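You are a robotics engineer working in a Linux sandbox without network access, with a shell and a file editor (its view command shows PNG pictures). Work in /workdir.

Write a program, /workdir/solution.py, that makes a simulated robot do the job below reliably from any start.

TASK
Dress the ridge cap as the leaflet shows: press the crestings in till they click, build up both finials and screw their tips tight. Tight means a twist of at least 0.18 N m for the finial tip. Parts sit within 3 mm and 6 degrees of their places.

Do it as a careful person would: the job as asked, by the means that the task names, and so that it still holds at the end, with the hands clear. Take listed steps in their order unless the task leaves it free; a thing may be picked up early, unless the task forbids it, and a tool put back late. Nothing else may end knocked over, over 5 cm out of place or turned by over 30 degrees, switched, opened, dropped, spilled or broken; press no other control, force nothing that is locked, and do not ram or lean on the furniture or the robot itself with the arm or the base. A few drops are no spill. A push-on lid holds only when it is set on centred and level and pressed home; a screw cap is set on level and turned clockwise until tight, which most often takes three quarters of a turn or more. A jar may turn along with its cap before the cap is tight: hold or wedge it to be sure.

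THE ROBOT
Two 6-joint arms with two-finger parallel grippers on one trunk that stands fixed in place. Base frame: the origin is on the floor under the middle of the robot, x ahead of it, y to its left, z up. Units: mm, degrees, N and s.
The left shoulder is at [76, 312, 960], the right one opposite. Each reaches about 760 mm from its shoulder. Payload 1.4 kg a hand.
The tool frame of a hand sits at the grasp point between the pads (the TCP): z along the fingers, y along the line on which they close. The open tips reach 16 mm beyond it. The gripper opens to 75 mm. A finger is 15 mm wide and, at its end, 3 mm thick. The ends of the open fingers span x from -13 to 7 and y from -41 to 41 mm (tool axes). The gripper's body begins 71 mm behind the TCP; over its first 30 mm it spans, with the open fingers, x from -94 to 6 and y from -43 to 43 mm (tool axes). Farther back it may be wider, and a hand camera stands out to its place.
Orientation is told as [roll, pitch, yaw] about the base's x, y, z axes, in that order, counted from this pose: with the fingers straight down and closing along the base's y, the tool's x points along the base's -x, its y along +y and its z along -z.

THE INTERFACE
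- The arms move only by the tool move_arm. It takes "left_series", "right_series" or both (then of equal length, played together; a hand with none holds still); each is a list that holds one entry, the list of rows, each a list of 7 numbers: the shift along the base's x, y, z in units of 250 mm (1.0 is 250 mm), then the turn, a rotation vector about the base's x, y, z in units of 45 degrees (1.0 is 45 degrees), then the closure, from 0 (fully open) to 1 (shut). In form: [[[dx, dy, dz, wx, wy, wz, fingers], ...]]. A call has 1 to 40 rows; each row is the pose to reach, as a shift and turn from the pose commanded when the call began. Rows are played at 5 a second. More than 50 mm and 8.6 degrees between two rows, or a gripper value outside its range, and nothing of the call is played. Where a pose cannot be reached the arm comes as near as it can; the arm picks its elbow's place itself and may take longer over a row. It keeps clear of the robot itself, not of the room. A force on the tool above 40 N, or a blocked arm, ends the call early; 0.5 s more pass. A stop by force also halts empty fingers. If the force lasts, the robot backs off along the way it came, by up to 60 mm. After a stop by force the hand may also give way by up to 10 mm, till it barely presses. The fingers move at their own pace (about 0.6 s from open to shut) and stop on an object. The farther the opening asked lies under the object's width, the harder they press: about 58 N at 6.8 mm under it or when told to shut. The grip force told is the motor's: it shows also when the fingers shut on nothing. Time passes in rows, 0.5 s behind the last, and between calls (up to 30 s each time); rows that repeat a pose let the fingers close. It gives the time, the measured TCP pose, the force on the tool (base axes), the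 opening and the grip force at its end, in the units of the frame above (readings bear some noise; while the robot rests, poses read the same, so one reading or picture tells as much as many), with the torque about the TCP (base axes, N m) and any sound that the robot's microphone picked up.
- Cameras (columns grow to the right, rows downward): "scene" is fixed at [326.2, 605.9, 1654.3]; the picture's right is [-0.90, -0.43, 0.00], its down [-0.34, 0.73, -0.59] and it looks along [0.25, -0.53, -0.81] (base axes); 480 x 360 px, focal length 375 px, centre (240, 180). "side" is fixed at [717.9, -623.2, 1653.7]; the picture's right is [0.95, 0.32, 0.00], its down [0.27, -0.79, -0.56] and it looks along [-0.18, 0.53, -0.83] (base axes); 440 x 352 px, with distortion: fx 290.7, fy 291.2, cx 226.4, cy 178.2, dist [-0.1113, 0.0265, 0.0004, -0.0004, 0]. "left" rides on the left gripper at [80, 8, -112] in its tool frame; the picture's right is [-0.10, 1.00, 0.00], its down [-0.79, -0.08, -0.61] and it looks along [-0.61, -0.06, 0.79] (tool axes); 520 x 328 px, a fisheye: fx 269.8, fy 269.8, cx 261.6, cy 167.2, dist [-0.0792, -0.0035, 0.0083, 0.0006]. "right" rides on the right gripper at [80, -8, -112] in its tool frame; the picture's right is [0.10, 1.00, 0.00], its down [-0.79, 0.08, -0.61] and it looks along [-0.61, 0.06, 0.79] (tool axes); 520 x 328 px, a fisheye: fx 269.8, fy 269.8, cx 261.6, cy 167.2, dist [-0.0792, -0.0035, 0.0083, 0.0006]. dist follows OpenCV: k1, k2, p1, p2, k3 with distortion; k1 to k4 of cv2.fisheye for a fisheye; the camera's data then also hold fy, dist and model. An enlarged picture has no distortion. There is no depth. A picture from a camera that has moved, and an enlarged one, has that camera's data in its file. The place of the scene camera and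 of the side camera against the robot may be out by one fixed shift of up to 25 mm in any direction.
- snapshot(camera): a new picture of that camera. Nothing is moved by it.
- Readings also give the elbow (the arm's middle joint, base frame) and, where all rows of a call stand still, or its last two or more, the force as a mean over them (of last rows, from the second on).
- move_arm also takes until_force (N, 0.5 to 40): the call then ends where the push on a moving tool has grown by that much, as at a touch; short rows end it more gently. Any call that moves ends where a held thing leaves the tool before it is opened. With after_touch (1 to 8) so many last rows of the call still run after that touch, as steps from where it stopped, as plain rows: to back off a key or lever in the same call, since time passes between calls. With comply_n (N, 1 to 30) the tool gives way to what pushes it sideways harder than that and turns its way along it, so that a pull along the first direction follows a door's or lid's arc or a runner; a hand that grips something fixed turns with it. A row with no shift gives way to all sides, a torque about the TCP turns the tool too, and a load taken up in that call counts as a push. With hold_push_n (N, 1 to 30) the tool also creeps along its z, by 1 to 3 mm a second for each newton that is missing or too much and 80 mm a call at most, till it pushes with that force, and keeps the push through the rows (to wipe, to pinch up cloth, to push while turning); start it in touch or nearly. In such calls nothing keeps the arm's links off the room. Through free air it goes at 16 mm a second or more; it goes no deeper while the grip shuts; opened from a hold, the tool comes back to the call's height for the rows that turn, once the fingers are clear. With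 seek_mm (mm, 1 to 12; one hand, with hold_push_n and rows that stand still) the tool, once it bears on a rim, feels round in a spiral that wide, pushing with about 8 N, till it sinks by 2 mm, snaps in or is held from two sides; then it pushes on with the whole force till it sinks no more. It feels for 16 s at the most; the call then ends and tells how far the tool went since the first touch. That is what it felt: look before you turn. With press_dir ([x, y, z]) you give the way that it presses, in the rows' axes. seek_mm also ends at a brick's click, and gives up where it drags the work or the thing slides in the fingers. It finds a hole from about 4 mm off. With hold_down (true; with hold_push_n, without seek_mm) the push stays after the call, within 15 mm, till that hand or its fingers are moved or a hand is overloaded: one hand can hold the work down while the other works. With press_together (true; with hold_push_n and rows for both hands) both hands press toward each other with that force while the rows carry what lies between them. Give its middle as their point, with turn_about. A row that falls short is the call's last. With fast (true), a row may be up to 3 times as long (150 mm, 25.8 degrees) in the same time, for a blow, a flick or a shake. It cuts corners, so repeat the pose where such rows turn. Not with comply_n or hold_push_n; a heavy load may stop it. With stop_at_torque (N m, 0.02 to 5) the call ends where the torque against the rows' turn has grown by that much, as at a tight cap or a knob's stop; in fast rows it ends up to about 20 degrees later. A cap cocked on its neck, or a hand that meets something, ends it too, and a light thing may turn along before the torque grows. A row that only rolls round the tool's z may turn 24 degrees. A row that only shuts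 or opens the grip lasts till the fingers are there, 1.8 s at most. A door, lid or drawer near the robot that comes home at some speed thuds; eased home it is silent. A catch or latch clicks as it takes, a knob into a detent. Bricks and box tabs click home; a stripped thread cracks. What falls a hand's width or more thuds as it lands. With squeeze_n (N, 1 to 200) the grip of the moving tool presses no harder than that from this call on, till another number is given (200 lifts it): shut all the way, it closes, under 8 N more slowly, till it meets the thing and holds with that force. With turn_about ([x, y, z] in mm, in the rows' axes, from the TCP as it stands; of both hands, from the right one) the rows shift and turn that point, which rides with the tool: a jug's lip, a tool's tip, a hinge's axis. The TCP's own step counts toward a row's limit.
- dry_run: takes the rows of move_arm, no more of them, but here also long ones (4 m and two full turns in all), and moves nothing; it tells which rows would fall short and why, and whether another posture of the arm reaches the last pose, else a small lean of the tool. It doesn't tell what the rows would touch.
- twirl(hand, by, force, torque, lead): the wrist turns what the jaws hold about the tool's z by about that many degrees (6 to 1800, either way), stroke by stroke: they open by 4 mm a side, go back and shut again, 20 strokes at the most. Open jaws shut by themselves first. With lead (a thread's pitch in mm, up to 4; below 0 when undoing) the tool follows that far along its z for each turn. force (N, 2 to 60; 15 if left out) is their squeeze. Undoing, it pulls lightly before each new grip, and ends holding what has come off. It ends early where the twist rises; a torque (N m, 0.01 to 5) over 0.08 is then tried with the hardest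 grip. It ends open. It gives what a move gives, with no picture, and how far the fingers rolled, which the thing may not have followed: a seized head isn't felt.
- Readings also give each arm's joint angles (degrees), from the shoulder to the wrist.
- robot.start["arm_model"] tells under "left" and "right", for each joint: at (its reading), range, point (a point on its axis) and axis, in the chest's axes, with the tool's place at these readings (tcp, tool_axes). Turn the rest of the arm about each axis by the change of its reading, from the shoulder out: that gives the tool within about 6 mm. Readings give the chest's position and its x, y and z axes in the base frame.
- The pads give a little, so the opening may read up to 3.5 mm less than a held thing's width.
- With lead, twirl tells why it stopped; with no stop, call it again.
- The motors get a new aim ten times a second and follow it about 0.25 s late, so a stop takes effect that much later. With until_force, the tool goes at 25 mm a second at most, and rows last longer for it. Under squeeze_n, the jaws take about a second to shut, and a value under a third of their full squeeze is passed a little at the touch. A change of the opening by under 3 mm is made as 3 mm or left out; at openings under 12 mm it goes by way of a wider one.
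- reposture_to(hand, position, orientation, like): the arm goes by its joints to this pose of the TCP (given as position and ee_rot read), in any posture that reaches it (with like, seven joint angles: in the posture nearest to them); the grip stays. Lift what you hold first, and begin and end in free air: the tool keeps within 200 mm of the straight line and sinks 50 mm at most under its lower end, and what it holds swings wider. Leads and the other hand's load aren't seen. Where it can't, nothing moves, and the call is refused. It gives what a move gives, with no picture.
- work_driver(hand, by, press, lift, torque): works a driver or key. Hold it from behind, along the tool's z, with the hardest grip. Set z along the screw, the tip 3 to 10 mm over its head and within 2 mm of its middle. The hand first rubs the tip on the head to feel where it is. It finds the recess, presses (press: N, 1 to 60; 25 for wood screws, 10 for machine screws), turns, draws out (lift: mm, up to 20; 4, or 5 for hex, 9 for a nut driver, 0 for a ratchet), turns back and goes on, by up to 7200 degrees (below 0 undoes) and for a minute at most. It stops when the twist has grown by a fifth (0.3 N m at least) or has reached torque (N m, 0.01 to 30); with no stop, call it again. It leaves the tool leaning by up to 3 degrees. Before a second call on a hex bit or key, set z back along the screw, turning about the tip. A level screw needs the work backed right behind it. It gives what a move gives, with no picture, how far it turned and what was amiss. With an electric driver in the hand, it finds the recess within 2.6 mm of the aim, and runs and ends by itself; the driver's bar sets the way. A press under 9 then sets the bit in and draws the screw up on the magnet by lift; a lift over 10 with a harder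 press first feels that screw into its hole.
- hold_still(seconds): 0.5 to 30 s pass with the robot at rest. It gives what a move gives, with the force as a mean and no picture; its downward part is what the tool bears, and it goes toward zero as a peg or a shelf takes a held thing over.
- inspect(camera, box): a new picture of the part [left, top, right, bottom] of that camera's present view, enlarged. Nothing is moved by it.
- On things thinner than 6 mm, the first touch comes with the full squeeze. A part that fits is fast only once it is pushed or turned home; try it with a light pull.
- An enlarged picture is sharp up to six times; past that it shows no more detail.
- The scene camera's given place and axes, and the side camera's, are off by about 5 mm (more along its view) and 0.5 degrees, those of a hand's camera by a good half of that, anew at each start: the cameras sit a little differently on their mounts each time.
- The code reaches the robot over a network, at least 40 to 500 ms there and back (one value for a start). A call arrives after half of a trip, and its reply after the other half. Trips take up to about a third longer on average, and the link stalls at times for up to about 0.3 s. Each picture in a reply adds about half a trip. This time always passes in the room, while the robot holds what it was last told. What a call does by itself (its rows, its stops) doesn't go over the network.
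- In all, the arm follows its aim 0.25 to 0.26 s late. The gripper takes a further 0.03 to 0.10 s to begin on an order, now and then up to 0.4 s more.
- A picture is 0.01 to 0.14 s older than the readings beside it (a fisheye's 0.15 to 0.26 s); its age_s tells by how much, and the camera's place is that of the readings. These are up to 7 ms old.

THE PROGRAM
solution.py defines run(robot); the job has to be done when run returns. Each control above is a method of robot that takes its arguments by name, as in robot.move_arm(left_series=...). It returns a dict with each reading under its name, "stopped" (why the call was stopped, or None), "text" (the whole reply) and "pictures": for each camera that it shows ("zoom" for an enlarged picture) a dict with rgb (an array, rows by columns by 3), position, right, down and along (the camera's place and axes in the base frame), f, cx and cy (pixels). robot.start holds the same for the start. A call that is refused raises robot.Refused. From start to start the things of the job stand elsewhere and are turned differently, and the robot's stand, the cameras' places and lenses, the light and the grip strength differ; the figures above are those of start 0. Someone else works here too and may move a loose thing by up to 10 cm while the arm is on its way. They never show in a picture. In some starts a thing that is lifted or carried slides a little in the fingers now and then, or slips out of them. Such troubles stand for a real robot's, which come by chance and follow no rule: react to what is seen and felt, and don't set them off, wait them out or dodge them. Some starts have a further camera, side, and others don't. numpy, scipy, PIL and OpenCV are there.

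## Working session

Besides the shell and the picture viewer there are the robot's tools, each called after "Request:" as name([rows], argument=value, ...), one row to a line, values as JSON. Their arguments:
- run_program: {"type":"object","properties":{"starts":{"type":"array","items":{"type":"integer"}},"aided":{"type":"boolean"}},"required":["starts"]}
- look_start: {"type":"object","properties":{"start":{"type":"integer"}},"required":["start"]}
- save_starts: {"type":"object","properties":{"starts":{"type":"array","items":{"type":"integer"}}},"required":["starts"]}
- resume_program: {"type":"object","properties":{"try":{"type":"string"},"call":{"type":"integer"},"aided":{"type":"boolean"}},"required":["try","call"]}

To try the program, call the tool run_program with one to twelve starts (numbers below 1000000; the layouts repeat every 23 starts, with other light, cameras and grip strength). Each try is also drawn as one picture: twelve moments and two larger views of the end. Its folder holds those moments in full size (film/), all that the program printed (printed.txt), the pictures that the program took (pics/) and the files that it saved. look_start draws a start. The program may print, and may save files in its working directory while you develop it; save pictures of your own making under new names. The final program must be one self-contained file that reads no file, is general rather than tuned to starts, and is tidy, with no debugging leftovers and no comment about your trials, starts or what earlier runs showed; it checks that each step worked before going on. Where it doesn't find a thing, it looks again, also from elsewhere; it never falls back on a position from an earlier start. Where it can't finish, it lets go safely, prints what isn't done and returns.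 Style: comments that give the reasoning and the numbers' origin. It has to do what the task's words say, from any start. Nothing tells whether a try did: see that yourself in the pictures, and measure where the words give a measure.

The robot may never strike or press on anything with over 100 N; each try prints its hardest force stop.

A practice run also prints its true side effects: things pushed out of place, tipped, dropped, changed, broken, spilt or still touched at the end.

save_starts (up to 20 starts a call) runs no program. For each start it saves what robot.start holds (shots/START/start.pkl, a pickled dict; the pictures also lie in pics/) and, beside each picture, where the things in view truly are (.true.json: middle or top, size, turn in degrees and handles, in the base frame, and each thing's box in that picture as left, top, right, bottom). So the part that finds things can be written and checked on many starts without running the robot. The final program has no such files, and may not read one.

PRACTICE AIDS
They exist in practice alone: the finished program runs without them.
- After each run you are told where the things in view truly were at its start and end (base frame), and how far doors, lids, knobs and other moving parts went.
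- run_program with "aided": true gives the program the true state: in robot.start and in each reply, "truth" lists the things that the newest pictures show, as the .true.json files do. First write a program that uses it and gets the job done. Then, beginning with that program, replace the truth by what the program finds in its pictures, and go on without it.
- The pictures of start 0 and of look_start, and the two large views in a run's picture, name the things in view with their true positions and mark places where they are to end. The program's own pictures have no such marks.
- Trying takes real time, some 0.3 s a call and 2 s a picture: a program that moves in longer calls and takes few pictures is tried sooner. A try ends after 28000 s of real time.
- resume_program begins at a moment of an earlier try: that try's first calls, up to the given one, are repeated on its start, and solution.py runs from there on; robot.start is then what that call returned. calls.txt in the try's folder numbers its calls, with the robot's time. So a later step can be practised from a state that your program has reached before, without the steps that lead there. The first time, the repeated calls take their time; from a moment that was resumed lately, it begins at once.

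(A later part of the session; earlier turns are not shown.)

```bash
cd /workdir; cat src/70_survey.py src/90_job.py
```

```text
# ---------------------------------------------------------------- finding the things

# Places of the tool (x, y to the arm's side, z, lean, bearing to the arm's side) from which its
# camera overlooks its half of the table. All are well above the rods and the leaflet.
LOOKOUTS = [(470, 150, 1010, 22, 0), (385, 160, 1000, 15, 0), (385, 400, 1000, 15, 0),
            (530, 400, 1000, 27, 0), (500, 300, 1010, 25, -25), (480, 500, 1000, 25, 30)]
PARKED = (330, 480, 1020, 30, 25)
# The shares of its outline on edges by which a thing counts as found, as still there, and as not
# gone. Wrong shapes reach 0.4 among white things, and 0.15 on the bare mat.
SURE, LIKELY, FAINT = 0.55, 0.45, 0.25


def beside(arm, x, y, z, lean, bearing):
    return pose((x, arm.side * y, z), hand_axes(lean, arm.side * bearing))


class Trouble(Exception):
    """A step can't be done as things stand."""


class Bench:
    """The arms, and the things on the table as far as they have been found."""

    def __init__(self, robot):
        self.belief, self.mishaps = Belief(), (Trouble, robot.Refused)
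        self.arms = [Arm(robot, name, self.belief) for name in ("left", "right")]
        self.arms[0].other, self.arms[1].other = self.arms[::-1]
        self.ridge = Thing(self.belief)
        self.spare = [Thing(self.belief) for _ in range(2 * len(HEIGHT) + 1)]
        self.things, self.emptied, self.dropped = [], [], set()

    def cloud(self, *left_out):
        """Points on all that the hands have to keep clear of."""
        racks = [self.ridge.at() @ T for T in self.emptied]
        racks += [thing.at() for thing in self.things if thing.loose and thing.kind in CRESTINGS]
        return np.vstack([apply(self.ridge.at(), CLOUDS["cleats"])] + [apply(T, CLOUDS["rack"]) for T in racks]
                         + [apply(thing.at(), CLOUDS[thing.kind]) for thing in self.things
                            if not thing.holder and thing not in left_out])

    def travel(self, arm, goal, width=None):
        """Each leg of the route has to be seen done before the next, or the soft arm cuts corners."""
        for T in route(arm, goal, self.cloud()):
            for attempt in range(7):
                if np.linalg.norm((arm.tool() - T)[:3, 3]) < (15 if attempt else 0 if T is goal else 1):
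                    break
                if attempt == 6:
                    raise Trouble(f"the {arm.name} arm is held up")
                arm.go(T, width=width)
                if arm.held:
                    self.check_grip(arm)

    def check_grip(self, arm):
        if not arm.holding():
            raise Trouble(f"the {arm.held.kind} isn't in the hand")

    def look(self, arm, *spots):
        """Fits the arm and the known things to a wide picture, and then to enlarged ones of the
        spots (a point of the room, and how many mm round it)."""
        look = Look(arm, self.things)
        for thing in self.things:
            if thing.holder is arm:
                thing.may_slide(0.7, 1)
            elif not thing.fitted_to:
                thing.doubt(0.25, 0.05, 0.03, 0.1)
        # Nothing is taken for settled, or an early misfit would never be shaken off.
        self.belief.loosen(arm.offset, [0.05, 0.05, 0.05, 0.1, 0.1, 0.1])
        self.belief.loosen(arm.base, 0.3)
        targets = [thing for thing in self.things if thing.holder is None]
        look.accept([look.wide], targets, look.search(look.wide, targets)[0])
        if arm.held:
            look.accept([look.wide], [arm.held], look.search(look.wide, [arm.held], boldness=2)[0])
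            targets.append(arm.held)
        for thing in targets:
            if (thing.loose or thing.holder) and look.seen[thing] > 25 and look.proof[thing] < LIKELY:
                self.seek_nearby(look, thing)
        if spots:
            look.accept([look.enlarge(*spot) for spot in spots], targets, self.belief.mean)
        for thing in targets:
            if thing.kind == "hood" and not thing.fitted_to and look.seen[thing] > 60 and look.quality[thing] < 0.72:
                self.seek_turned(look, look.views[-1], thing)
        return look

    def seek_turned(self, look, view, hood):
        """A hood's cone fits its picture however it is turned, so other turns are tried for its flat end."""
        before, results = self.belief.cov.copy(), []
        self.belief.loosen(hood.slot[5:], 20)
        for angle in range(-60, 61, 6):
            mean = self.belief.mean.copy()
            mean[hood.slot[5]] += angle
            mean = look.refine([view], [hood], mean, (4, 3, 2))[0]
            results.append((look.quality[hood] + 0.07 * (angle == 0), angle, mean))
        _, angle, mean = max(results)
        if angle:
            look.accept([view], [hood], mean, (3, 2))
        else:
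            self.belief.cov = before

    def seek_nearby(self, look, thing):
        """Follows a part that has slid in the fingers or been nudged on the table."""
        before = self.belief.mean.copy(), self.belief.cov.copy(), thing.guess
        if thing.holder:
            thing.may_slide(6, 10)
        else:
            thing.put(thing.at(), 10, 0.5, 0.2, 6)
        mean = look.refine([look.wide], [thing], look.search(look.wide, [thing])[0])[0]
        if look.quality[thing] > max(SURE, look.proof[thing] + 0.2):
            look.accept([look.wide], [thing], mean, (3, 2))
        else:
            self.belief.mean, self.belief.cov, thing.guess = before

    def calibrate(self, arm):
        """Finds from the open fingers how the camera sits on the hand."""
        look = Look(arm, [])
        mean = look.search(look.wide, [1, -1])[0]
        look.accept([look.wide], [1, -1], mean)
        for side in (1, -1):
            look.enlarge(apply(arm.tool(), (0, side * arm.width / 2, -5)), 35)
        look.accept(look.views, [1, -1], self.belief.mean)
        return min(look.quality.values()) > 0.5

    def find_ridge(self, look):
        """Looks for a white bar of the ridge's size, and returns the belief's mean for the best fit
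        of the ridge's outline to it."""
        white, _, free = look.masks()
        cell = 5
        grid = np.stack(np.meshgrid(np.arange(400, 950, cell), np.arange(-500, 500, cell), TABLE + 30), -1)[:, :, 0]
        at = look.wide.pixels(apply(inverse(look.camera()), grid)).astype(np.float32)
        plan = cv2.remap(((white - 0.4) * free).astype(np.float32), at[..., 0], at[..., 1], cv2.INTER_LINEAR)
        around = np.stack(np.meshgrid(*[np.arange(-40, 41) * cell] * 2, 0), -1)[:, :, 0]
        guesses = []
        for yaw in range(0, 180, 6):
            beyond = (np.abs(apply(standing(0, 0, 0, -yaw), around)[..., :2]) - (152, 48)).max(-1)
            inside, outside = beyond < 0, (beyond > 10) & (beyond < 35)
            match = cv2.filter2D(plan, -1, inside / inside.sum() - outside / outside.sum(),
                                 borderType=cv2.BORDER_CONSTANT)
            guesses.append((match.max(), *grid.reshape(-1, 3)[match.argmax(), :2], yaw))
        ridge, results = self.ridge, []
        ridge.kind = "ridge"
        look.things = [ridge]
        for _, x, y, yaw in sorted(guesses)[-4:]:
            ridge.put(standing(x, y, TABLE, yaw), 20, 0.1, 0.05, 5)
            mean = look.refine([look.wide], [ridge], look.search(look.wide, [ridge], 20000)[0],
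                               (10, 8, 6, 4, 3, 2))[0]
            results.append((look.quality[ridge], len(results), ridge.guess, mean))
        _, _, guess, mean = max(results)
        ridge.put(guess, 20, 0.1, 0.05, 5)
        return mean

    def take_bearings(self, arm):
        """Fits an arm that knows little of its errors to the ridge, with both rods enlarged."""
        look, ridge = Look(arm, self.things), self.ridge
        before = self.belief.mean
        if ridge in self.things:
            mean = look.search(look.wide, [thing for thing in self.things if not thing.holder], 20000)[0]
        else:
            mean = self.find_ridge(look)
        self.belief.mean = look.refine([look.wide], [ridge], mean)[0]
        for x in (-ROD_X, ROD_X):
            look.enlarge(apply(ridge.at(), (x, 0, 85)), 110)
        mean = look.shake(look.views, ridge)
        look.refine(look.views, [ridge], mean, (2,))
        if look.quality[ridge] < SURE:
            self.belief.mean = before
            return False
        look.accept(look.views, [ridge], mean, (3, 2))
        self.things[:] = [ridge] + [thing for thing in self.things if thing is not ridge]
        return True

    def identify(self, look, pixel):
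        """Tries every part's shape on an enlarged picture of a spot, and keeps one that fits."""
        view = look.enlarge(look.on_level(pixel, 25), 65)
        thing, trials = self.spare[-1], []
        look.things = self.things + [thing]

        def suppose(kind, yaw, tilt, propped=False):
            thing.kind = kind
            R = turn((0, 0, yaw)) @ turn((0, tilt, 0))
            middle = R @ thing.shape.middle
            foot = RACK_TOP * (kind in CRESTINGS) + 4 * propped - (thing.shape.corners @ R[2]).min()
            x, y, _ = look.on_level(pixel, foot + 0.8 * middle[2]) - middle
            thing.put(pose((x, y, TABLE + foot), R), 9, *((3, 7) if propped else (1, 0.2)), 10)

        # Once something was dropped, a part may lie on its side or be propped on another.
        for kind, tilt in [*product(HEIGHT, [0]), *(LYING.items() if self.dropped else ())]:
            for yaw in range(0, 360 if tilt or kind == "hood" else 180 if kind in CRESTINGS else 1, 30):
                suppose(kind, yaw, tilt)
                trials.append((look.search(view, [thing], 800, finest=4)[1], (kind, yaw, tilt)))
        guesses = [guess for _, guess in sorted(trials, reverse=True)]
        guesses = guesses[:4] + [(*guess, True) for guess in guesses if guess[0] in self.dropped - {"globe"}][:4]
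        results = []
        for guess in guesses:
            suppose(*guess)
            mean = look.refine([view], [thing], look.search(view, [thing], finest=2)[0], (8, 6, 4, 3, 2))[0]
            # Such freedom has to pay for itself.
            results.append((look.quality[thing] * (look.seen[thing] > 40) - 0.1 * any(guess[2:]), guess, mean))
        quality, guess, mean = max(results, key=lambda result: result[0])
        kind, look.things = guess[0], self.things
        # White on white, a part's inner edges may not show. Then it has to beat the other shapes clearly.
        rival = max([0] + [other for other, (other_kind, *_), _ in results if other_kind != kind])
        if quality < np.clip(1.5 * rival, LIKELY, SURE):
            return None
        suppose(*guess)
        thing.stands = kind != "globe" and not guess[2]
        self.things.append(self.spare.pop())
        look.accept([view], [thing], mean, (3, 2))
        if kind == "hood":
            self.seek_turned(look, view, thing)
        thing.credit = look.proof[thing]
        # One on the same spot was known before. There are two of a kind, so a third is a mistake.
        twins = [other for other in self.things if other.kind == kind]
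        for other in twins[:-1]:
            if other.loose and np.linalg.norm((other.at() - thing.at())[:3, 3]) < 25:
                other.credit = 0
        weakest = min((other for other in twins if not other.holder), key=lambda other: other.credit)
        if len(twins) > 2 or weakest.credit == 0:
            self.forget(weakest)
        return thing

    def forget(self, thing):
        self.things.remove(thing)
        thing.holder = thing.fitted_to = None
        self.spare.append(thing)

    def discover(self, look):
        """Drops what the wide picture fails to show, and identifies its white and dark spots that
        nothing explains."""
        for thing in [thing for thing in self.things if thing.loose and look.seen[thing] > 25]:
            thing.credit = look.proof[thing]
            if thing.credit < 0.3:
                self.forget(thing)
        white, dark, free = look.masks()
        spots = ((white | dark) & free).astype(np.uint8)
        eye = look.camera()[:3, 3]
        # The leaflet is one large patch once its print is bridged.
        count, labels, stats, middles = cv2.connectedComponentsWithStats(
            cv2.morphologyEx(spots, cv2.MORPH_CLOSE, np.ones((3, 3))))
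        scale = np.linalg.norm(look.on_level(middles[1:], 25) - eye, axis=1) / look.wide.focal[0]
        area = np.r_[0, stats[1:, cv2.CC_STAT_AREA] * scale ** 2]
        spots &= ((area > 200) & (area < 12000))[labels]
        for _ in range(16):
            depth = cv2.distanceTransform(spots, cv2.DIST_L2, 3)
            if depth.max() < 2.5:
                break
            pixel = np.array(np.unravel_index(depth.argmax(), depth.shape)[::-1], float)
            scale = np.linalg.norm(look.on_level(pixel, 25) - eye) / look.wide.focal[0]
            patch = np.argwhere(spots & (labels == labels.flat[depth.argmax()]))[:, ::-1]
            for _ in range(3):
                near = patch[np.linalg.norm(patch - pixel, axis=1) * scale < 45]
                pixel = near.mean(0)
            if (len(near) * scale ** 2 > 200 and scale < 2.2 and not self.by_leaflet(look.on_level(pixel, 25))
                    and self.identify(look, pixel)):
                spots &= look.masks()[2]
                near = near[np.linalg.norm(near - pixel, axis=1) * scale < 10]
            spots[near[:, 1], near[:, 0]] = 0

    def by_leaflet(self, point):
        """Whether a point lies behind the ridge, where the leaflet stands and shows parts of its own."""
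        ridge = self.ridge.at()
        along, across, _ = apply(inverse(ridge), point)
        return abs(along) < 240 and across * np.sign(ridge[0, 1]) > 60

    def missing(self):
        return [kind for kind in HEIGHT if sum(thing.kind == kind for thing in self.things) < 2]

    def survey(self):
        """Each arm finds how its camera sits, and then where it stands among the things."""
        for arm in self.arms:
            calibrated = oriented = False
            for k, lookout in enumerate(LOOKOUTS):
                if k >= 4 and oriented:
                    break
                arm.go(beside(arm, *lookout), step=40, width=OPEN)
                calibrated = calibrated or self.calibrate(arm)
                oriented = oriented or self.take_bearings(arm)
                if oriented:
                    self.discover(self.look(arm))
            arm.go(beside(arm, *PARKED), step=40)
            if not oriented:
                raise Trouble("the ridge cap isn't to be seen")
        for thing in self.things:
            thing.stands = True

    def reorient(self):
        """Takes the arms' errors and the ridge's place for unknown again, in case a misfit has crept in."""
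        self.ridge.doubt(10, 0.1, 0.05, 3)
        for arm in self.arms:
            self.belief.loosen(arm.offset, OFFSET / 2)
            for lookout in LOOKOUTS:
                self.travel(arm, beside(arm, *lookout))
                if self.take_bearings(arm):
                    break
            self.look(arm)
            self.park(arm)

    def search(self, kind, arms):
        """Goes from lookout to lookout till both parts of a kind are known."""
        for lookouts, arm in product((LOOKOUTS[:4], LOOKOUTS[4:]), arms):
            for lookout in lookouts:
                if kind in self.missing():
                    self.travel(arm, beside(arm, *lookout), OPEN)
                    self.discover(self.look(arm))
            self.park(arm)

    def park(self, arm):
        if np.linalg.norm((arm.tool() - beside(arm, *PARKED))[:3, 3]) > 40:
            self.travel(arm, beside(arm, *PARKED))


def run(robot):
    fitter = Fitter(robot)
    to_do = list(product(CRESTINGS + FINIAL, (1, -1)))
    try:
        fitter.survey()
        while to_do:
            fitter.fill(*to_do[0])
            to_do.pop(0)
        print("The ridge cap is dressed and both tips are tight.")
    except fitter.mishaps as mishap:
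        fitter.withdraw()
        print(f"Stopped: {mishap}. Not fitted: {', '.join(kind for kind, _ in to_do)}.")
```

```bash
cd /workdir; cat tools/x12.py; cat src/65_room.py; W=135 ./E 059_start147 "TROUBLE|Error|DROPPED|STOOD|STANDUP|TURNING|thud" 26; W=135 ./E 059_start149 "TROUBLE|Error|DROPPED|STOOD|STANDUP|TURNING|thud" 26
```

```text
def tilt_true(g):
    r = truth_of(g); return r and (r[1]['centre'], 'yaw', r[1]['yaw'], 'tilt', r[1].get('tilt'))
trace(Fitter, 'find_bore', lambda b, r, arm, g: log('BORE', r, tilt_true(g)))
trace(Fitter, 'stand_up', None, lambda b, p, *a: log('STANDUP', p.kind, p.at()[:3, 3], 'axis', p.at()[:3, 2], tilt_true(p), '%.2f' % p.credit))
_tn = turnings
def turnings(arm, part, grip, axis, spots, cloud):
    t0 = time.time(); r = cheapest(_tn(arm, part, grip, axis, spots, cloud))
    if r:
        take = upright(part.at()) @ r[1].take; put = r[2]
        d = lambda T: (round(angle_between(T[:3, 2], -UP)), round(heading(T[:3, 1]) - 90))
        log('TURNING %.1f' % r[0], 'take', d(take), 'put', d(put), put[:2, 3].round(), 'tilt %.0f' % angle_between(put[:3, :3] @ take[:3, :3].T @ axis, UP), '%.0fs' % (time.time() - t0))
    return [r] if r else []
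def _run(robot):
    b = Fitter(robot); b.survey()
    rnd = np.random.default_rng(int(abs(robot.start['left_position'][0]) * 10))
    for k, kind in enumerate(('pedestal', 'pedestal', 'pedestal', 'pedestal', 'tip', 'globe')):
        arm = b.arms[k % 2]
        try:
            b.search(kind, [arm])
            g = min([t for t in b.loose(kind)], key=lambda t: np.linalg.norm(t.at()[:3, 3] - arm.points[0]))
            if not g.stands: log('SKIP', kind); continue
            # lay it down on a random free spot, from a hand that has tipped it over
            plan = cheapest(p for lean in ((55, 60) if kind == 'pedestal' else (45, 50)) for p in holds(arm, g, kind, lean, b.cloud(g)))
            if not plan: log('SKIP no hold', kind); continue
            b.take(plan, FAINT)
            spots = [s for c, s in b.spots(arm, g, pose(arm.points[0])) if np.linalg.norm((s[:3, 3] - arm.points[0])[:2]) < 590 and s[0, 3] > 470 and abs(s[1, 3]) < 560
                     and np.linalg.norm(b.cloud(g)[:, :2] - s[:2, 3], axis=1).min() > 65]
            for _ in range(6000):
                s = spots[rnd.integers(len(spots))]
                R = s[:3, :3] @ hand_axes(rnd.uniform(0, 60), rnd.uniform(-100, 100)) @ turn((0, 0, rnd.uniform(-180, 180)))
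                T = pose(s[:3, 3] + (0, 0, 45) - R @ PAD, R)
                if angle_between((T @ g.at())[:3, 2], UP) > (85 if kind == 'pedestal' else 60) and stance_cost(arm, T, 60, 30, b.cloud(g)) < 2 and apply(T, np.vstack(BODY))[:, 2].min() > TABLE + 15 and np.trace(T[:3, :3] @ arm.tool()[:3, :3].T) > -0.3: break
            else: log('no drop pose'); b.set_down(arm); continue
            b.travel(arm, raised(T, 40)); arm.go(T, step=8)
            b.let_go(arm); arm.grip(OPEN); b.forget(g); b.dropped.add(kind); log('DROPPED', arm.name, kind, T[:3, 3]); arm.go(raised(T, 60))
            b.search(kind, [arm])
            fallen = [t for t in b.loose(kind) if not t.stands]
            if k in (2, 3) and fallen:      # shift it, lying, to a random spot and heading
                p = fallen[0]; ax = p.at()[:3, 2]
                opts = [o for o in _tn(arm, p, 'foot', ax, [(0, spots[rnd.integers(len(spots))])], b.cloud()) if o[1].cost < 1]
                opts = [o for o in opts[::7] if -0.45 < (o[2][:3, :3] @ (p.at() @ o[1].take)[:3, :3].T @ ax)[2] < 0 and abs(o[1].take[2, 1]) < 0.3 and (o[2][:3, :3] @ (p.at() @ o[1].take)[:3, :3].T @ ax)[0] > 0.5]
                if opts:
                    o = opts[rnd.integers(len(opts))]; b.take(o[1], FAINT, 'foot'); b.set_down(arm, o[2]); log('DROPPED again')
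            for attempt in range(3):
                try:
                    log('STOOD', [tilt_true(g) for g in b.stock(kind, pose(arm.points[0]), FAINT if attempt else LIKELY)]); break
                except b.mishaps as e:
                    log('TROUBLE', e); b.recover(arm, kind, arm.side, 1)
            b.park(arm)
        except Exception: log(traceback.format_exc())

# ---------------------------------------------------------------- room to move

def planes_around(points):
    return np.unique(ConvexHull(points).equations.round(4), axis=0)


def gap_to(planes, points):
    """How near the points come to a convex solid; below zero they reach into it."""
    return (points @ planes[:, :3].T + planes[:, 3]).max(1).min(initial=1000)


CLOUDS = {kind: shape.cloud() for kind, shape in SHAPES.items()}
CLOUDS["cleats"] = CLEATS.cloud(6)
# A cresting's share of its rack.
CLOUDS["rack"] = Shape([block((-40, 40, -18, 18, -RACK_TOP), (-40, 40, -18, 18, -1))]).cloud()

# The gripper's body as the robot's description gives it, the wider part behind it, and the stalk
# of the camera. The camera itself is taken for a ball; on the table it stops 16 to 19 mm up.
BODY = [np.array(list(product(*spans))) for spans in (
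    ((-94, 6), (-43, 43), (-101, -71)), ((-94, 6), (-62, 62), (-240, -101)), ((0, 70), (-16, 16), (-122, -102)))]
BODY_PLANES = [planes_around(corners) for corners in BODY]
CAMERA_RADIUS = 19.0
LEEWAY = 28.0        # mm under a carried part: on a long move with a load the hand sags by up to 18
FINGER_PLANES = [planes_around(FINGERS[1].corners[4 * a:4 * b]) for a, b in ((0, 3), (2, 4), (3, 7))]


def bounds_of(shape):
    """The planes of an upright twelve-sided prism round a shape."""
    normals = np.array([turn((0, 0, a))[0] for a in range(0, 360, 30)] + [UP, -UP])
    return np.c_[normals, -(shape.corners @ normals.T).max(0)]


BOUNDS = {kind: bounds_of(shape) for kind, shape in SHAPES.items()}


def gaps(arm, T, width, cloud):
    """How near the fingers, and the rest of the hand, come to a cloud of points.

    The table counts for the rest of the hand only, since the fingertips are set to it on purpose.
    """
    camera = arm.told_mount[:3, 3]
    points = apply(inverse(T), cloud[np.square(cloud - T[:3, 3]).sum(1) < 260 ** 2])
    folded = points[np.square(points).sum(1) < 130 ** 2]
    folded[:, 1] = np.abs(folded[:, 1]) - width / 2
    to_camera = min(np.linalg.norm(points - camera, axis=1).min(initial=1000), apply(T, camera)[2] - TABLE)
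    return (min(gap_to(planes, folded) for planes in FINGER_PLANES),
            min(to_camera - CAMERA_RADIUS, *(gap_to(planes, points) for planes in BODY_PLANES)))


def drawn_in(arm, T):
    """The pose, moved toward the shoulder as far as it takes to keep the elbow bent."""
    inward = unit((arm.points[0] - T[:3, 3]) * (1, 1, 0))
    for shift in range(0, 200, 10):
        q, miss = arm.joints_for(pose(shift * inward) @ T)
        if miss < 1 and q[2] > 35:
            return pose(shift * inward) @ T
    return T


def route(arm, goal, cloud):
    """Poses to the goal: up, across at the least height that is clear, and down."""
    start, margin = arm.tool(), LEEWAY - 3 if arm.held else 18
    for height in np.arange(min(start[2, 3], goal[2, 3]), 1080, 15):
        A, B = (T if T[2, 3] >= height else drawn_in(arm, raised(T, height - T[2, 3])) for T in (start, goal))
        n = 2 + int(max(np.linalg.norm(B[:3, 3] - A[:3, 3]), 3 * np.linalg.norm(turn_of(B @ inverse(A)))) / 15)
        if all(clear_by(arm, between(A, B, share), cloud) > margin for share in np.linspace(0, 1, n)[1:-1]):
            break
    return [A, B, goal]


def clear_by(arm, T, cloud):
    """The least gap round the hand and what it holds."""
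    lowest = apply(T, FINGERS[1].corners)[:, 2].min()
    least = min(gaps(arm, T, arm.width if arm.held else OPEN, cloud))
    if arm.held:
        load = T @ arm.held.at()
        lowest = min(lowest, apply(load, arm.held.shape.corners)[:, 2].min())
        least = min(least, gap_to(BOUNDS[arm.held.kind], apply(inverse(load), cloud)))
    return min(least, lowest - TABLE)
== runs/059_start147
[86 137s] DROPPED left pedestal [521.58 508.79 791.22]
[100 158s] STANDUP pedestal [546.34 521.02 765.51] axis [-0.16 -0.92 -0.35] ([552, 506, 758], 'yaw', -3, 'tilt', 111) 0.70
[100 172s] TURNING 6.4 take (25, -90) put (45, -60) [550. 173.] tilt 42 14s
[142 239s] STOOD [([459, -445, 758], 'yaw', -93, 'tilt', 0), ([568, 166, 758], 'yaw', 23, 'tilt', 0)]
[169 274s] DROPPED right pedestal [ 488.81 -411.36 789.36]
[177 285s] STOOD [([568, 166, 758], 'yaw', 23, 'tilt', 0), ([499, -462, 758], 'yaw', -4, 'tilt', 0)]
[206 321s] DROPPED left pedestal [572.16 535.08 790.43]
[252 403s] DROPPED again
[265 422s] STANDUP pedestal [511.28 472.78 765.55] axis [ 0.56 -0.75 -0.36] ([530, 460, 758], 'yaw', 45, 'tilt', 111) 0.82
[265 436s] TURNING 6.4 take (45, -260) put (35, -245) [465. 495.] tilt 41 14s
[309 498s] STOOD [([499, -462, 758], 'yaw', -4, 'tilt', 0), ([488, 488, 758], 'yaw', 0, 'tilt', 0)]
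[335 530s] DROPPED right pedestal [ 475.38 -367.15 791.57]
[378 599s] DROPPED again
[385 609s] STANDUP pedestal [ 493.54 -414.54 765.48] axis [ 0.93 -0.13 -0.36] ([514, -417, 758], 'yaw', -141, 'tilt', 111) 0.67
[385 622s] TURNING 11.8 take (30, -110) put (20, 5) [ 449. -628.] tilt 108 13s
[436 694s] STANDUP pedestal [ 447.42 -638.25 765.48] axis [-0.12 0.93 -0.36] ([448, -621, 758], 'yaw', -34, 'tilt', 111) 0.70
[436 714s] TURNING 5.4 take (35, 80) put (45, -30) [ 549. -582.] tilt 35 20s
[483 788s] STOOD [([488, 488, 758], 'yaw', 0, 'tilt', 0), ([562, -579, 758], 'yaw', -58, 'tilt', 0)]
[513 826s] DROPPED left tip [477.11 343. 791.02]
[521 838s] STANDUP tip [539.06 380.33 756.2 ] axis [-0.69 0.71 -0.14] ([520, 409, 750], 'yaw', 68, 'tilt', 99) 0.77
[521 855s] TURNING 5.2 take (25, -230) put (50, 40) [446. 624.] tilt 24 17s
[572 912s] TROUBLE the hand doesn't come to rest at the tip
[575 917s] STANDUP tip [539.38 380.54 755.55] axis [-0.69 0.71 -0.14] ([520, 409, 750], 'yaw', 68, 'tilt', 99) 0.77
[575 929s] TURNING 5.3 take (25, -230) put (50, 40) [446. 624.] tilt 24 12s
[625 984s] TROUBLE the hand doesn't come to rest at the tip
[628 989s] STANDUP tip [539.07 380.79 755.52] axis [-0.69 0.71 -0.14] ([520, 409, 750], 'yaw', 68, 'tilt', 99) 0.77
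== runs/059_start149
[113 160s] DROPPED left pedestal [537.16 468.2 791.29]
[129 181s] STANDUP pedestal [535.35 496.66 768.19] axis [ 0.25 -0.89 -0.38] ([534, 491, 758], 'yaw', 25, 'tilt', 111) 0.78
[129 198s] TURNING 5.5 take (35, -90) put (45, -5) [445. 628.] tilt 36 16s
[157 239s] EXTRA {'heard': 'thud'}
[248 376s] STOOD [([491, -464, 758], 'yaw', -105, 'tilt', 0)]
[317 459s] DROPPED right pedestal [ 590.15 -500.32 789.9 ]
[438 617s] STOOD [([603, -441, 758], 'yaw', -151, 'tilt', 0)]
[539 753s] DROPPED right pedestal [ 560.98 -489.12 789.6 ]
[658 902s] STOOD [([600, -433, 758], 'yaw', 106, 'tilt', 0)]
[685 936s] EXTRA {'heard': 'thud'}
[685 936s] DROPPED left tip [542.99 532.13 789.74]
[799 1065s] STOOD [([511, 761, 10], 'yaw', -176, 'tilt', 99)]
[830 1094s] DROPPED right globe [ 544.42 -530.63 792.17]
[857 1129s] STANDUP globe [ 586.01 -581.68 740.12] axis [ 0. -0. 1.] ([586, -580, 762], 'yaw', 31, 'tilt', 65) 0.73
[872 1153s] TURNING 4.5 take (50, -20) put (20, 25) [548. -73.] tilt 30 13s
[910 1208s] STANDUP globe [528.94 -80.52 739.85] axis [-0. -0. 1.] ([528, -80, 762], 'yaw', 118, 'tilt', 90) 0.73
[925 1240s] TURNING 4.1 take (35, 30) put (35, 55) [ 457. -571.] tilt 16 13s
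[964 1301s] STANDUP globe [ 459.35 -572.14 740.24] axis [ 0. -0. 1.] ([465, -567, 762], 'yaw', 76, 'tilt', 0) 0.73
[981 1318s] STOOD [([630, 381, 762], 'yaw', 77, 'tilt', 0), ([465, -567, 762], 'yaw', 76, 'tilt', 0)]
```

```bash
cd /workdir; grep -n "on_work_area" -A6 src/20_shapes.py src/10_geometry.py src/60_eyes.py | head -50; sed -n 1,40p src/20_shapes.py; grep -n "LYING\|STEADY" -B1 -A1 src/20_shapes.py; ./F 059_start147 521 573 150 | cut -c1-150 | tail -32
```

```text
src/20_shapes.py:27:def on_work_area(points, margin=0):
src/20_shapes.py-28-    """Whether points lie over the part of the mat that the arms can reach."""
src/20_shapes.py-29-    return (np.abs(points[..., :2] - (675, 0)) < np.array([275, 680]) - margin).all(-1)
src/20_shapes.py-30-
src/20_shapes.py-31-
src/20_shapes.py-32-def bored(profile, mouth=7.1):
src/20_shapes.py-33-    """A turned part with the countersunk mouth of its bore on top."""
--
src/60_eyes.py:203:        free = on_work_area(points)
src/60_eyes.py-204-        points = apply(inverse(self.camera()), points)
src/60_eyes.py-205-        free &= self.wide.shows(points)
src/60_eyes.py-206-        screened = hidden(points[::2, ::2].reshape(-1, 3), self.layout(self.belief.mean)[1].values())
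src/60_eyes.py-207-        screened = screened.reshape(free[::2, ::2].shape).astype(np.uint8)
src/60_eyes.py-208-        free &= cv2.resize(cv2.dilate(screened, np.ones((5, 5))), self.wide.size) == 0
src/60_eyes.py-209-        rgb = cv2.GaussianBlur(self.wide.rgb, (0, 0), 0.7).astype(float)

# ---------------------------------------------------------------- the kit and the hand
# Lengths in mm, measured from enlarged pictures. A part's origin is the middle of the face that
# it stands on.

TABLE = 740.0        # only a first guess: each arm's height over the table is measured
RACK_TOP = 20.0      # heights over the table ...
RIDGE_TOP = 49.3
PLATE_TOP = 7.0      # ... of the plate that carries the rods
ROD_TOP = 177.6
ROD_X = 177.8        # along the ridge from its middle
SLOT_PITCH = 50.0
THREAD = 7.0         # how far over its seat a tip rests on the end of its rod
PITCH = 1.25         # of that thread
TENON = 14.0         # how far a cresting reaches below its foot

HEIGHT = dict(hood=54, washer=8, pedestal=36, globe=44, collar=12, tip=79, lily=80, clover=62,
              ring=43)
CRESTINGS = ("lily", "clover", "ring")                                 # from the middle outward
FINIAL = ("hood", "washer", "pedestal", "globe", "collar", "tip")      # from the bottom up
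# Degrees from upright at which a tall part lies when it has fallen over: on its foot's rim and its top.
LYING = dict(pedestal=111, tip=98.6)
# Degrees from which it drops onto its foot; its centre of mass is over the rim at 63 and at 31.
STEADY = dict(pedestal=55, tip=25)


def on_work_area(points, margin=0):
    """Whether points lie over the part of the mat that the arms can reach."""
    return (np.abs(points[..., :2] - (675, 0)) < np.array([275, 680]) - margin).all(-1)


def bored(profile, mouth=7.1):
    """A turned part with the countersunk mouth of its bore on top."""
    top = profile[-1][1]
    return lathe(profile + [(mouth, top), (4.5, top - mouth + 4.4), (4.5, top - mouth + 2)])


def hood_pieces():
    """Half a cone with a straight flat end; +x points to the round side."""
    def level(r, z):
21-# Degrees from upright at which a tall part lies when it has fallen over: on its foot's rim and its top.
22:LYING = dict(pedestal=111, tip=98.6)
23-# Degrees from which it drops onto its foot; its centre of mass is over the rim at 63 and at 31.
24:STEADY = dict(pedestal=55, tip=25)
25-
[521 838s] STANDUP tip [539.06 380.33 756.2 ] axis [-0.69 0.71 -0.14] ([520, 409, 750], 'yaw', 68, 'tilt', 99) 0.77
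[521 855s] TURNING 5.2 take (25, -230) put (50, 40) [446. 624.] tilt 24 17s
[521 855s] PLAN tip left 1.22 lean 73.4 [539.06 380.33 756.2 ] bearing -50
[526 866s] sight tip 0.87
[530 870s] sight tip 0.82
[533 872s] settle [ 1.49 0.84 -1.95 0.19 -0.18 0.04] -> [-0.67 -0.14 -0.64 -1.05 -0.36 -0.46] tries 3 J3 91
[536 875s] sight tip 0.80
[546 884s] settle [-0.43 -0.12 -5.22 -0.86 -0.32 -0.33] -> [-2.76 -1.05 -4.49 -0.34 0.42 0.07] tries 10 J3 90
[549 887s] sight tip 0.84
[550 888s] MOVED finial pedestal [492. 490. 758.] yaw 0 tilt 0
[559 897s] settle [-3.66 0.1 -6.71 -0.13 0.65 0.26] -> [-3.73 -1.74 -4.06 -0.8 0.98 0.36] tries 10 J3 90
[562 900s] sight tip 0.87
[572 912s] settle [-4.91 -0.85 -6.27 -0.64 1.33 0.61] -> [-4.48 -1.6 -4.03 -0.9 1.41 0.04] tries 10 J3 91
[572 912s] TROUBLE the hand doesn't come to rest at the tip
```

```bash
cd /workdir; for s in 139 140 141 143; do W=110 ./E 059_start$s "TROUBLE|Error|STANDUP (ped|tip)|TURNING|thud" 24; done
```

```text
== runs/059_start139
[96 144s] STANDUP pedestal [504.74 436.12 766.21] axis [-0.34 -0.86 -0.39] ([503, 426, 758], 'yaw', -29, 'tilt
[96 156s] TURNING 4.3 take (50, 70) put (35, 70) [457. 162.] tilt 28 12s
[232 363s] TROUBLE the pedestal isn't in the hand
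[232 363s] STANDUP pedestal [481.39 118.19 769.21] axis [ 0.44 -0.81 -0.38] ([498, 113, 758], 'yaw', 37, 'tilt
[232 378s] TURNING 10.1 take (35, -110) put (50, -35) [448. 28.] tilt 55 14s
[327 509s] STANDUP tip [620.06 445.34 756.27] axis [-0.82 -0.57 -0.11] ([592, 430, 750], 'yaw', -50, 'tilt', 9
[327 522s] TURNING 2.4 take (50, 30) put (35, 70) [457. 162.] tilt 12 13s
[466 732s] TURNING 4.1 take (35, 90) put (50, 10) [ 467. -228.] tilt 26 20s
[507 810s] TURNING 0.6 take (25, -10) put (5, -120) [ 449. -527.] tilt 177 12s
== runs/059_start140
[146 201s] STANDUP pedestal [ 513.73 -573.77 765.74] axis [-0.81 -0.47 -0.36] ([507, -576, 758], 'yaw', 163, '
[146 216s] TURNING 4.8 take (35, -150) put (45, -40) [ 446. -624.] tilt 31 16s
[276 398s] STANDUP pedestal [496.43 455.5 765.68] axis [ 0.78 -0.51 -0.36] ([491, 454, 758], 'yaw', -114, 'til
[276 411s] TURNING 7.9 take (40, -250) put (35, -245) [465. 496.] tilt 51 13s
[297 432s] TROUBLE the pedestal isn't in the hand
[306 444s] STANDUP pedestal [530.22 368.4 765.33] axis [ 0.75 0.56 -0.36] ([526, 386, 758], 'yaw', 169, 'tilt'
[306 456s] TURNING 12.3 take (10, -10) put (25, -240) [477. 537.] tilt 100 12s
[358 522s] STANDUP pedestal [484.46 535.71 765.75] axis [-0.9 0.24 -0.35] ([448, 547, 758], 'yaw', -62, 'tilt'
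[358 535s] TURNING 5.5 take (35, -210) put (45, 70) [466. 485.] tilt 34 13s
[479 704s] STANDUP pedestal [ 501.9 -553.12 766.16] axis [ 0.85 0.39 -0.36] ([527, -541, 758], 'yaw', -54, 'ti
[479 727s] TURNING 8.7 take (35, 70) put (45, -40) [ 446. -624.] tilt 54 23s
[571 840s] STANDUP tip [454.61 390.16 756.01] axis [-0.14 0.98 -0.15] ([431, 434, 750], 'yaw', 34, 'tilt', 99)
[571 855s] TURNING 3.7 take (35, -250) put (50, 15) [518. 423.] tilt 18 15s
== runs/059_start141
[108 168s] STANDUP pedestal [511.24 577.31 765.68] axis [-0.14 -0.92 -0.36] ([520, 563, 758], 'yaw', -17, 'til
[108 186s] TURNING 8.5 take (50, 80) put (15, -235) [476. 595.] tilt 46 17s
[199 315s] STANDUP pedestal [ 459.64 -551.48 765.59] axis [ 0.93 0.05 -0.36] ([488, -547, 758], 'yaw', -78, 't
[199 337s] TURNING 11 take (35, -120) put (20, 5) [ 448. -628.] tilt 102 22s
[249 408s] STANDUP pedestal [ 422.58 -633.84 765.62] axis [-0.43 0.83 -0.36] ([425, -615, 758], 'yaw', 36, 'ti
[249 423s] TURNING 5.5 take (50, -60) put (30, -125) [ 450. -580.] tilt 31 15s
[391 632s] STANDUP pedestal [509.17 558.31 765.55] axis [ 0.84 0.4 -0.36] ([537, 569, 758], 'yaw', -106, 'tilt
[391 645s] TURNING 12.5 take (20, 70) put (40, -55) [450. 579.] tilt 96 12s
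[406 666s] TROUBLE the pedestal isn't in the hand
[421 689s] STANDUP pedestal [523.94 577.94 765.84] axis [ 0.93 0.07 -0.36] ([554, 584, 758], 'yaw', -127, 'til
[421 713s] TURNING 12.4 take (30, 80) put (15, -50) [450. 629.] tilt 114 24s
[450 766s] EXTRA {'heard': 'thud, thud'}
[696 1055s] STANDUP pedestal [ 466.13 -534.64 765.55] axis [ 0.68 -0.64 -0.35] ([488, -542, 758], 'yaw', 88, '
[696 1067s] TURNING 12.1 take (45, 50) put (30, -80) [ 502. -606.] tilt 109 12s
[789 1186s] STANDUP pedestal [ 514.56 -602.56 767.03] axis [-0.9 -0.23 -0.36] ([510, -603, 758], 'yaw', -34, '
[789 1199s] TURNING 5.3 take (35, -150) put (45, -80) [ 501. -604.] tilt 35 13s
[918 1380s] STANDUP tip [584.96 511.65 756.21] axis [-0.66 0.74 -0.15] ([573, 544, 750], 'yaw', 37, 'tilt', 99
[918 1393s] TURNING 3.2 take (35, -220) put (50, 40) [446. 624.] tilt 16 13s
[949 1449s] EXTRA {'heard': 'thud'}
ValueError: high <= 0
== runs/059_start143
[117 169s] STANDUP pedestal [563.09 506.67 765.6 ] axis [-0.32 0.88 -0.34] ([574, 525, 758], 'yaw', -153, 'til
[117 184s] TURNING 6.3 take (50, -40) put (35, -110) [453. 151.] tilt 39 14s
[210 312s] STANDUP pedestal [ 616.14 -420.84 765.19] axis [-0.92 -0.15 -0.35] ([601, -424, 758], 'yaw', -124, 
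[210 330s] TURNING 6.8 take (50, -20) put (30, -125) [ 450. -580.] tilt 42 18s
[359 537s] STANDUP pedestal [514.66 510.46 765.18] axis [ 0.82 0.44 -0.36] ([541, 520, 758], 'yaw', -21, 'tilt
[359 551s] TURNING 12.2 take (10, -230) put (35, -110) [453. 151.] tilt 104 14s
[386 629s] TROUBLE the left arm is held up
[412 673s] STANDUP pedestal [518.73 504.15 766.11] axis [ 0.77 0.52 -0.37] ([546, 516, 758], 'yaw', -13, 'tilt
[412 686s] TURNING 12.1 take (40, -50) put (25, 70) [456. 161.] tilt 104 13s
[466 776s] STANDUP pedestal [460.28 143.05 765.59] axis [-0.82 0.45 -0.36] ([454, 154, 758], 'yaw', 69, 'tilt'
[466 790s] TURNING 3.9 take (50, -30) put (35, -60) [453. 520.] tilt 26 13s
[617 990s] STANDUP pedestal [ 560.67 -481.18 765.44] axis [ 0.84 -0.4 -0.36] ([575, -488, 758], 'yaw', -105, '
[617 1006s] TURNING 12.3 take (40, 40) put (15, -80) [ 532. -215.] tilt 119 15s
[654 1063s] STANDUP pedestal [ 537.35 -233.52 765.41] axis [-0.91 -0.22 -0.35] ([524, -236, 758], 'yaw', 144, 
[654 1077s] TURNING 9 take (35, -10) put (35, -125) [ 450. -580.] tilt 47 14s
KeyError: <<run_path>.Thing object at 0x7fac413c2830>
[814 1296s] TURNING 2.9 take (15, 10) put (50, -25) [ 544. -526.] tilt 160 13s
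[882 1385s] TURNING 5 take (25, -140) put (50, -75) [ 552. -579.] tilt 148 15s
[954 1489s] TURNING 4.9 take (30, -40) put (55, -30) [ 548. -582.] tilt 27 14s
```

```bash
cd /workdir; grep -B16 "KeyError" runs/059_start143/log.txt | cut -c1-170; grep -n "def mouth_scores" -A28 src/60_eyes.py
```

```text
[743 1188s] DROPPED left tip [491.99 409.8  790.54]
[748 1193s]   fit l [748] d [-0.04 -0.04 -1.16] [0.19 0.08 0.04] ridge:0.74/299 globe:0.43/33 lily:0.73/94 clover:0.72/78 clover:0.62/58 ring:0.74/57 ring:0.68/35 hood:0.
[748 1194s]   fit l [748] d [-0.05  0.01  0.01] [ 0. -0.  0.] globe:0.87/33
[748 1194s] Traceback (most recent call last):
  File "solution.py", line 2354, in _run
    b.search(kind, [arm])
    ~~~~~~~~^^^^^^^^^^^^^
  File "solution.py", line 1401, in search
    self.discover(self.look(arm))
                  ~~~~~~~~~^^^^^
  File "solution.py", line 2290, in _l
    H = arm.held and arm.held.at(); r = _lk(self, arm, *spots); DEV['proof'] = r.proof
                                        ~~~^^^^^^^^^^^^^^^^^^^
  File "solution.py", line 1179, in look
    if thing.kind == "hood" and not thing.fitted_to and look.seen[thing] > 60 and look.quality[thing] < 0.72:
                                                                                  ~~~~~~~~~~~~^^^^^^^
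KeyError: <<run_path>.Thing object at 0x7fac413c2830>
176:    def mouth_scores(self, globe, bores):
177-        """How well the last enlarged picture agrees with a globe's bore running in each direction.
178-
179-        A mouth is a spot 9 mm wide and 20 mm from the middle, less than half as bright as what is
180-        round it. Where it would be seen edge on, the picture tells nothing and the score is 0.
181-        """
182-        view, room = self.views[-1], inverse(self.camera())
183-        middle, bores = apply(room, globe.spot()[0]), bores @ room[:3, :3].T
184-        facing = -bores @ unit(middle)
185-        mm = view.focal[0] / np.linalg.norm(middle)
186-        grey = cv2.GaussianBlur(view.rgb.mean(2).astype(np.float32), (0, 0), 2 * mm)
187-        darkness = 1 - grey / (cv2.morphologyEx(grey, cv2.MORPH_CLOSE, np.ones((int(14 * mm),) * 2)) + 1)
188-        at = view.pixels(middle + 20 * bores * np.sign(facing)[:, None])
189-        columns, rows = np.clip(at, 0, view.size - 1).astype(int).T
190-        return np.minimum(np.abs(facing) / 0.7, 1) ** 4 * (darkness[rows, columns] - 0.18)
191-
192-    def on_level(self, pixels, height):
193-        """The points at that height over the table which pixels of the wide picture show."""
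194-        camera = self.camera()
195-        rays = self.wide.rays(pixels) @ camera[:3, :3].T
196-        return camera[:3, 3] + rays * (TABLE + height - camera[2, 3]) / np.minimum(rays[..., 2:], -0.05)
197-
198-    def masks(self):
199-        """Which pixels of the wide picture are white, which dark, and which show the work area
200-        with nothing known in front of it."""
201-        pixels = np.stack(np.meshgrid(*[np.arange(n) for n in self.wide.size]), -1)
202-        points = self.on_level(pixels, 0)
203-        free = on_work_area(points)
204-        points = apply(inverse(self.camera()), points)
```

```bash
cd /workdir; sed -n 1,140p src/60_eyes.py
```

```text
# ---------------------------------------------------------------- seeing

def pixel_rates(view, outline):
    """How the outline's pixels move with a small motion in the camera's frame: points x 2 x 6."""
    shifts = np.stack([view.pixels(outline.points + 0.01 * e) - outline.at for e in np.eye(3)], -1) / 0.01
    return np.concatenate([shifts, np.radians(np.cross(outline.points[:, None], shifts))], -1)


class Look:
    """The pictures that one hand takes from one pose, and what follows from them."""

    def __init__(self, arm, things):
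        self.arm, self.belief, self.things = arm, arm.belief, things
        arm.rest()
        self.wide = View(arm.robot.snapshot(camera=arm.name)["pictures"][arm.name])
        self.views = [self.wide]
        arm.note_pose(self.wide.told_pose @ inverse(arm.told_mount), arm.q)
        self.torques = arm.weight_torques(arm.q)
        # Any move takes up the joints' play anew, and a long one changes all of their wander.
        kept = np.exp(-0.15 * (arm.unseen > 0.05) - arm.unseen.max() / 25)
        self.belief.fade(arm.wander, WANDER, kept)
        self.belief.fade(arm.sway, SWAY, np.full(3, kept.min()))
        arm.unseen = np.zeros(6)
        self.quality, self.seen, self.proof = {}, {}, {}

    def camera(self, mean=None):
        mean = self.belief.mean if mean is None else mean
        tool = self.arm.true_chain(self.arm.q, mean, self.torques)[0]
        return tool @ self.arm.told_mount @ nudge(mean[self.arm.mount])

    def layout(self, mean):
        """For each thing and finger: its shape, its pose in the camera's frame, and how that
        pose moves with the belief. Also the solids of the hand that screen them."""
        arm = self.arm
        tool, points, axes = arm.true_chain(arm.q, mean, self.torques)
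        hand = inverse(arm.told_mount @ nudge(mean[arm.mount]))
        room = hand @ inverse(tool)
        on_hand = np.zeros((6, len(mean)))
        on_hand[:, arm.mount] = -np.eye(6)
        axes = axes @ room[:3, :3].T
        joints = -np.vstack([np.radians(np.cross(apply(room, points), axes)).T, axes.T])
        in_room = on_hand.copy()
        for slot, factor in ((arm.offset, 1), (arm.wander, 1), (arm.sag, self.torques), (arm.play, arm.way)):
            in_room[:, slot] = joints * factor
        in_room[:3, arm.base] = in_room[:3, arm.sway] = -room[:3, :3]

        items = {}
        for thing in self.things:
            if thing.holder in (None, arm):
                frame, rates = (hand, on_hand.copy()) if thing.holder else (room, in_room.copy())
                T = frame @ thing.at(mean)
                for mover in filter(None, (thing, thing.fitted_to)):
                    M = frame @ mover.at(mean)
                    rates[:, mover.slot] = twist_rates(M @ pose(R=turn(-mean[mover.slot[3:]])))
                items[thing] = thing.shape, T, rates
        screens = {"palm": (PALM, hand)}
        for side in (1, -1):
            T = hand @ pose((0, side * arm.width / 2, 0))
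            items[side], screens[side] = (FINGERS[side], T, on_hand), (FINGER_SCREENS[side], T)
        screens.update({key: item[:2] for key, item in items.items() if key not in screens})
        screens.update({"cleats": (CLEATS, items[thing][1]) for thing in self.things if thing.kind == "ridge"})
        return items, screens

    def outlines(self, views, targets, mean, most=300):
        items, screens = self.layout(mean)
        for view in views:
            for target in targets:
                shape, T, rates = items[target]
                if view.shows(apply(T, shape.corners), -60).any():
                    others = [solid for key, solid in screens.items() if key != target]
                    outline = contour(view, shape, T, others, most)
                    if len(outline.at) >= 8:
                        yield view, target, outline, rates

    def enlarge(self, point, half):
        """Takes an enlarged picture of what lies within half mm of a point of the room."""
        point = apply(inverse(self.camera()), point)
        size = self.wide.size
        reach = np.clip(half * self.wide.focal[0] / np.linalg.norm(point), 44, size[1] / 2 - 1)
        middle = np.clip(self.wide.pixels(point), reach, size - reach)
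        box = np.r_[middle - reach, middle + reach].astype(int).tolist()
        self.views.append(View(self.arm.robot.inspect(camera=self.arm.name, box=box)["pictures"]["zoom"]))
        return self.views[-1]

    def search(self, view, targets, draws=3000, finest=1, boldness=1.0):
        """Searches all that the belief allows for the best match of the outlines with the edges.

        It breeds from the best of many random draws, on ever finer edge maps. Returns the belief's
        mean for the best match, and its score.
        """
        mean = self.belief.mean
        found = list(self.outlines([view], targets, mean, 100))
        if not found:
            return mean, 0.0
        thin = slice(None, None, 1 + sum(len(outline.at) for _, _, outline, _ in found) // 250)
        at, normals, sign = (np.concatenate([getattr(outline, field) for _, _, outline, _ in found])[thin]
                             for field in ("at", "normals", "sign"))
        root = np.linalg.cholesky(self.belief.cov) * boldness
        moves = np.concatenate([pixel_rates(view, outline) @ (rates @ root)
                                for _, _, outline, rates in found])[thin]
        # Only the few mixes of unknowns that move the outlines most are searched.
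        U, spread, mixes = np.linalg.svd(moves.reshape(2 * len(at), -1), full_matrices=False)
        moves, mixes = (U[:, :7] * spread[:7]).T.astype(np.float32), mixes[:7]
        spread = spread[:7] / np.sqrt(len(at))
        way = np.round(np.arctan2(normals[:, 1], normals[:, 0]) / (np.pi / 8)).astype(int)
        layer = np.where(sign == 0, 16 + way % 8, (way + 8 * (sign > 0)) % 16)

        random = np.random.default_rng(0)
        crowd = random.normal(size=(draws, len(spread)))
        shrink = max(finest, 2 ** int(np.log2(max(np.linalg.norm(spread) / 6, 1))))
        while shrink >= finest:
            maps = view.edge_maps(shrink)
            for _ in range(4):
                P = ((crowd.astype(np.float32) @ moves).reshape(len(crowd), -1, 2) + at + 0.5) / shrink
                P = np.clip(P.astype(np.int32), 0, np.array(maps.shape[:0:-1]) - 1)
                score = maps[layer, P[..., 1], P[..., 0]].mean(1) - 0.004 * (crowd ** 2).sum(1)
                best = crowd[np.argsort(-score)[:max(draws // 100, 15)]]
                scatter = 0.5 / np.hypot(spread / (1.5 * shrink), 2)
                young = np.repeat(best, 12, 0)
                crowd = np.vstack([best, young + random.normal(size=young.shape) * scatter])
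            shrink //= 2
        return mean + root @ (best[0] @ mixes), score.max()

    def refine(self, views, targets, mean, reaches=(6, 4, 3, 2)):
        """Draws the outlines onto the nearest edges, sought within ever fewer pixels.

        Returns the new mean and covariance. self.quality then tells for each target which share
        of its outline lies on an edge, and self.seen how many points that was judged by.
        """
        prior = np.linalg.inv(self.belief.cov)
        for reach in reaches:
            H, pull = prior.copy(), prior @ (self.belief.mean - mean)
            hits = dict.fromkeys(targets, 0.0)
            self.seen.update(hits)
            for view, target, outline, rates in self.outlines(views, targets, mean):
                # The shapes are right to about 0.15 mm and the edges to about half a pixel.
                grain = max(0.55, 0.15 * view.focal[0] / np.linalg.norm(outline.points, axis=1).mean())
                offset, strength = view.edge_offsets(outline.at, outline.normals, outline.sign,
                                                     round(reach * grain / 0.55))
```

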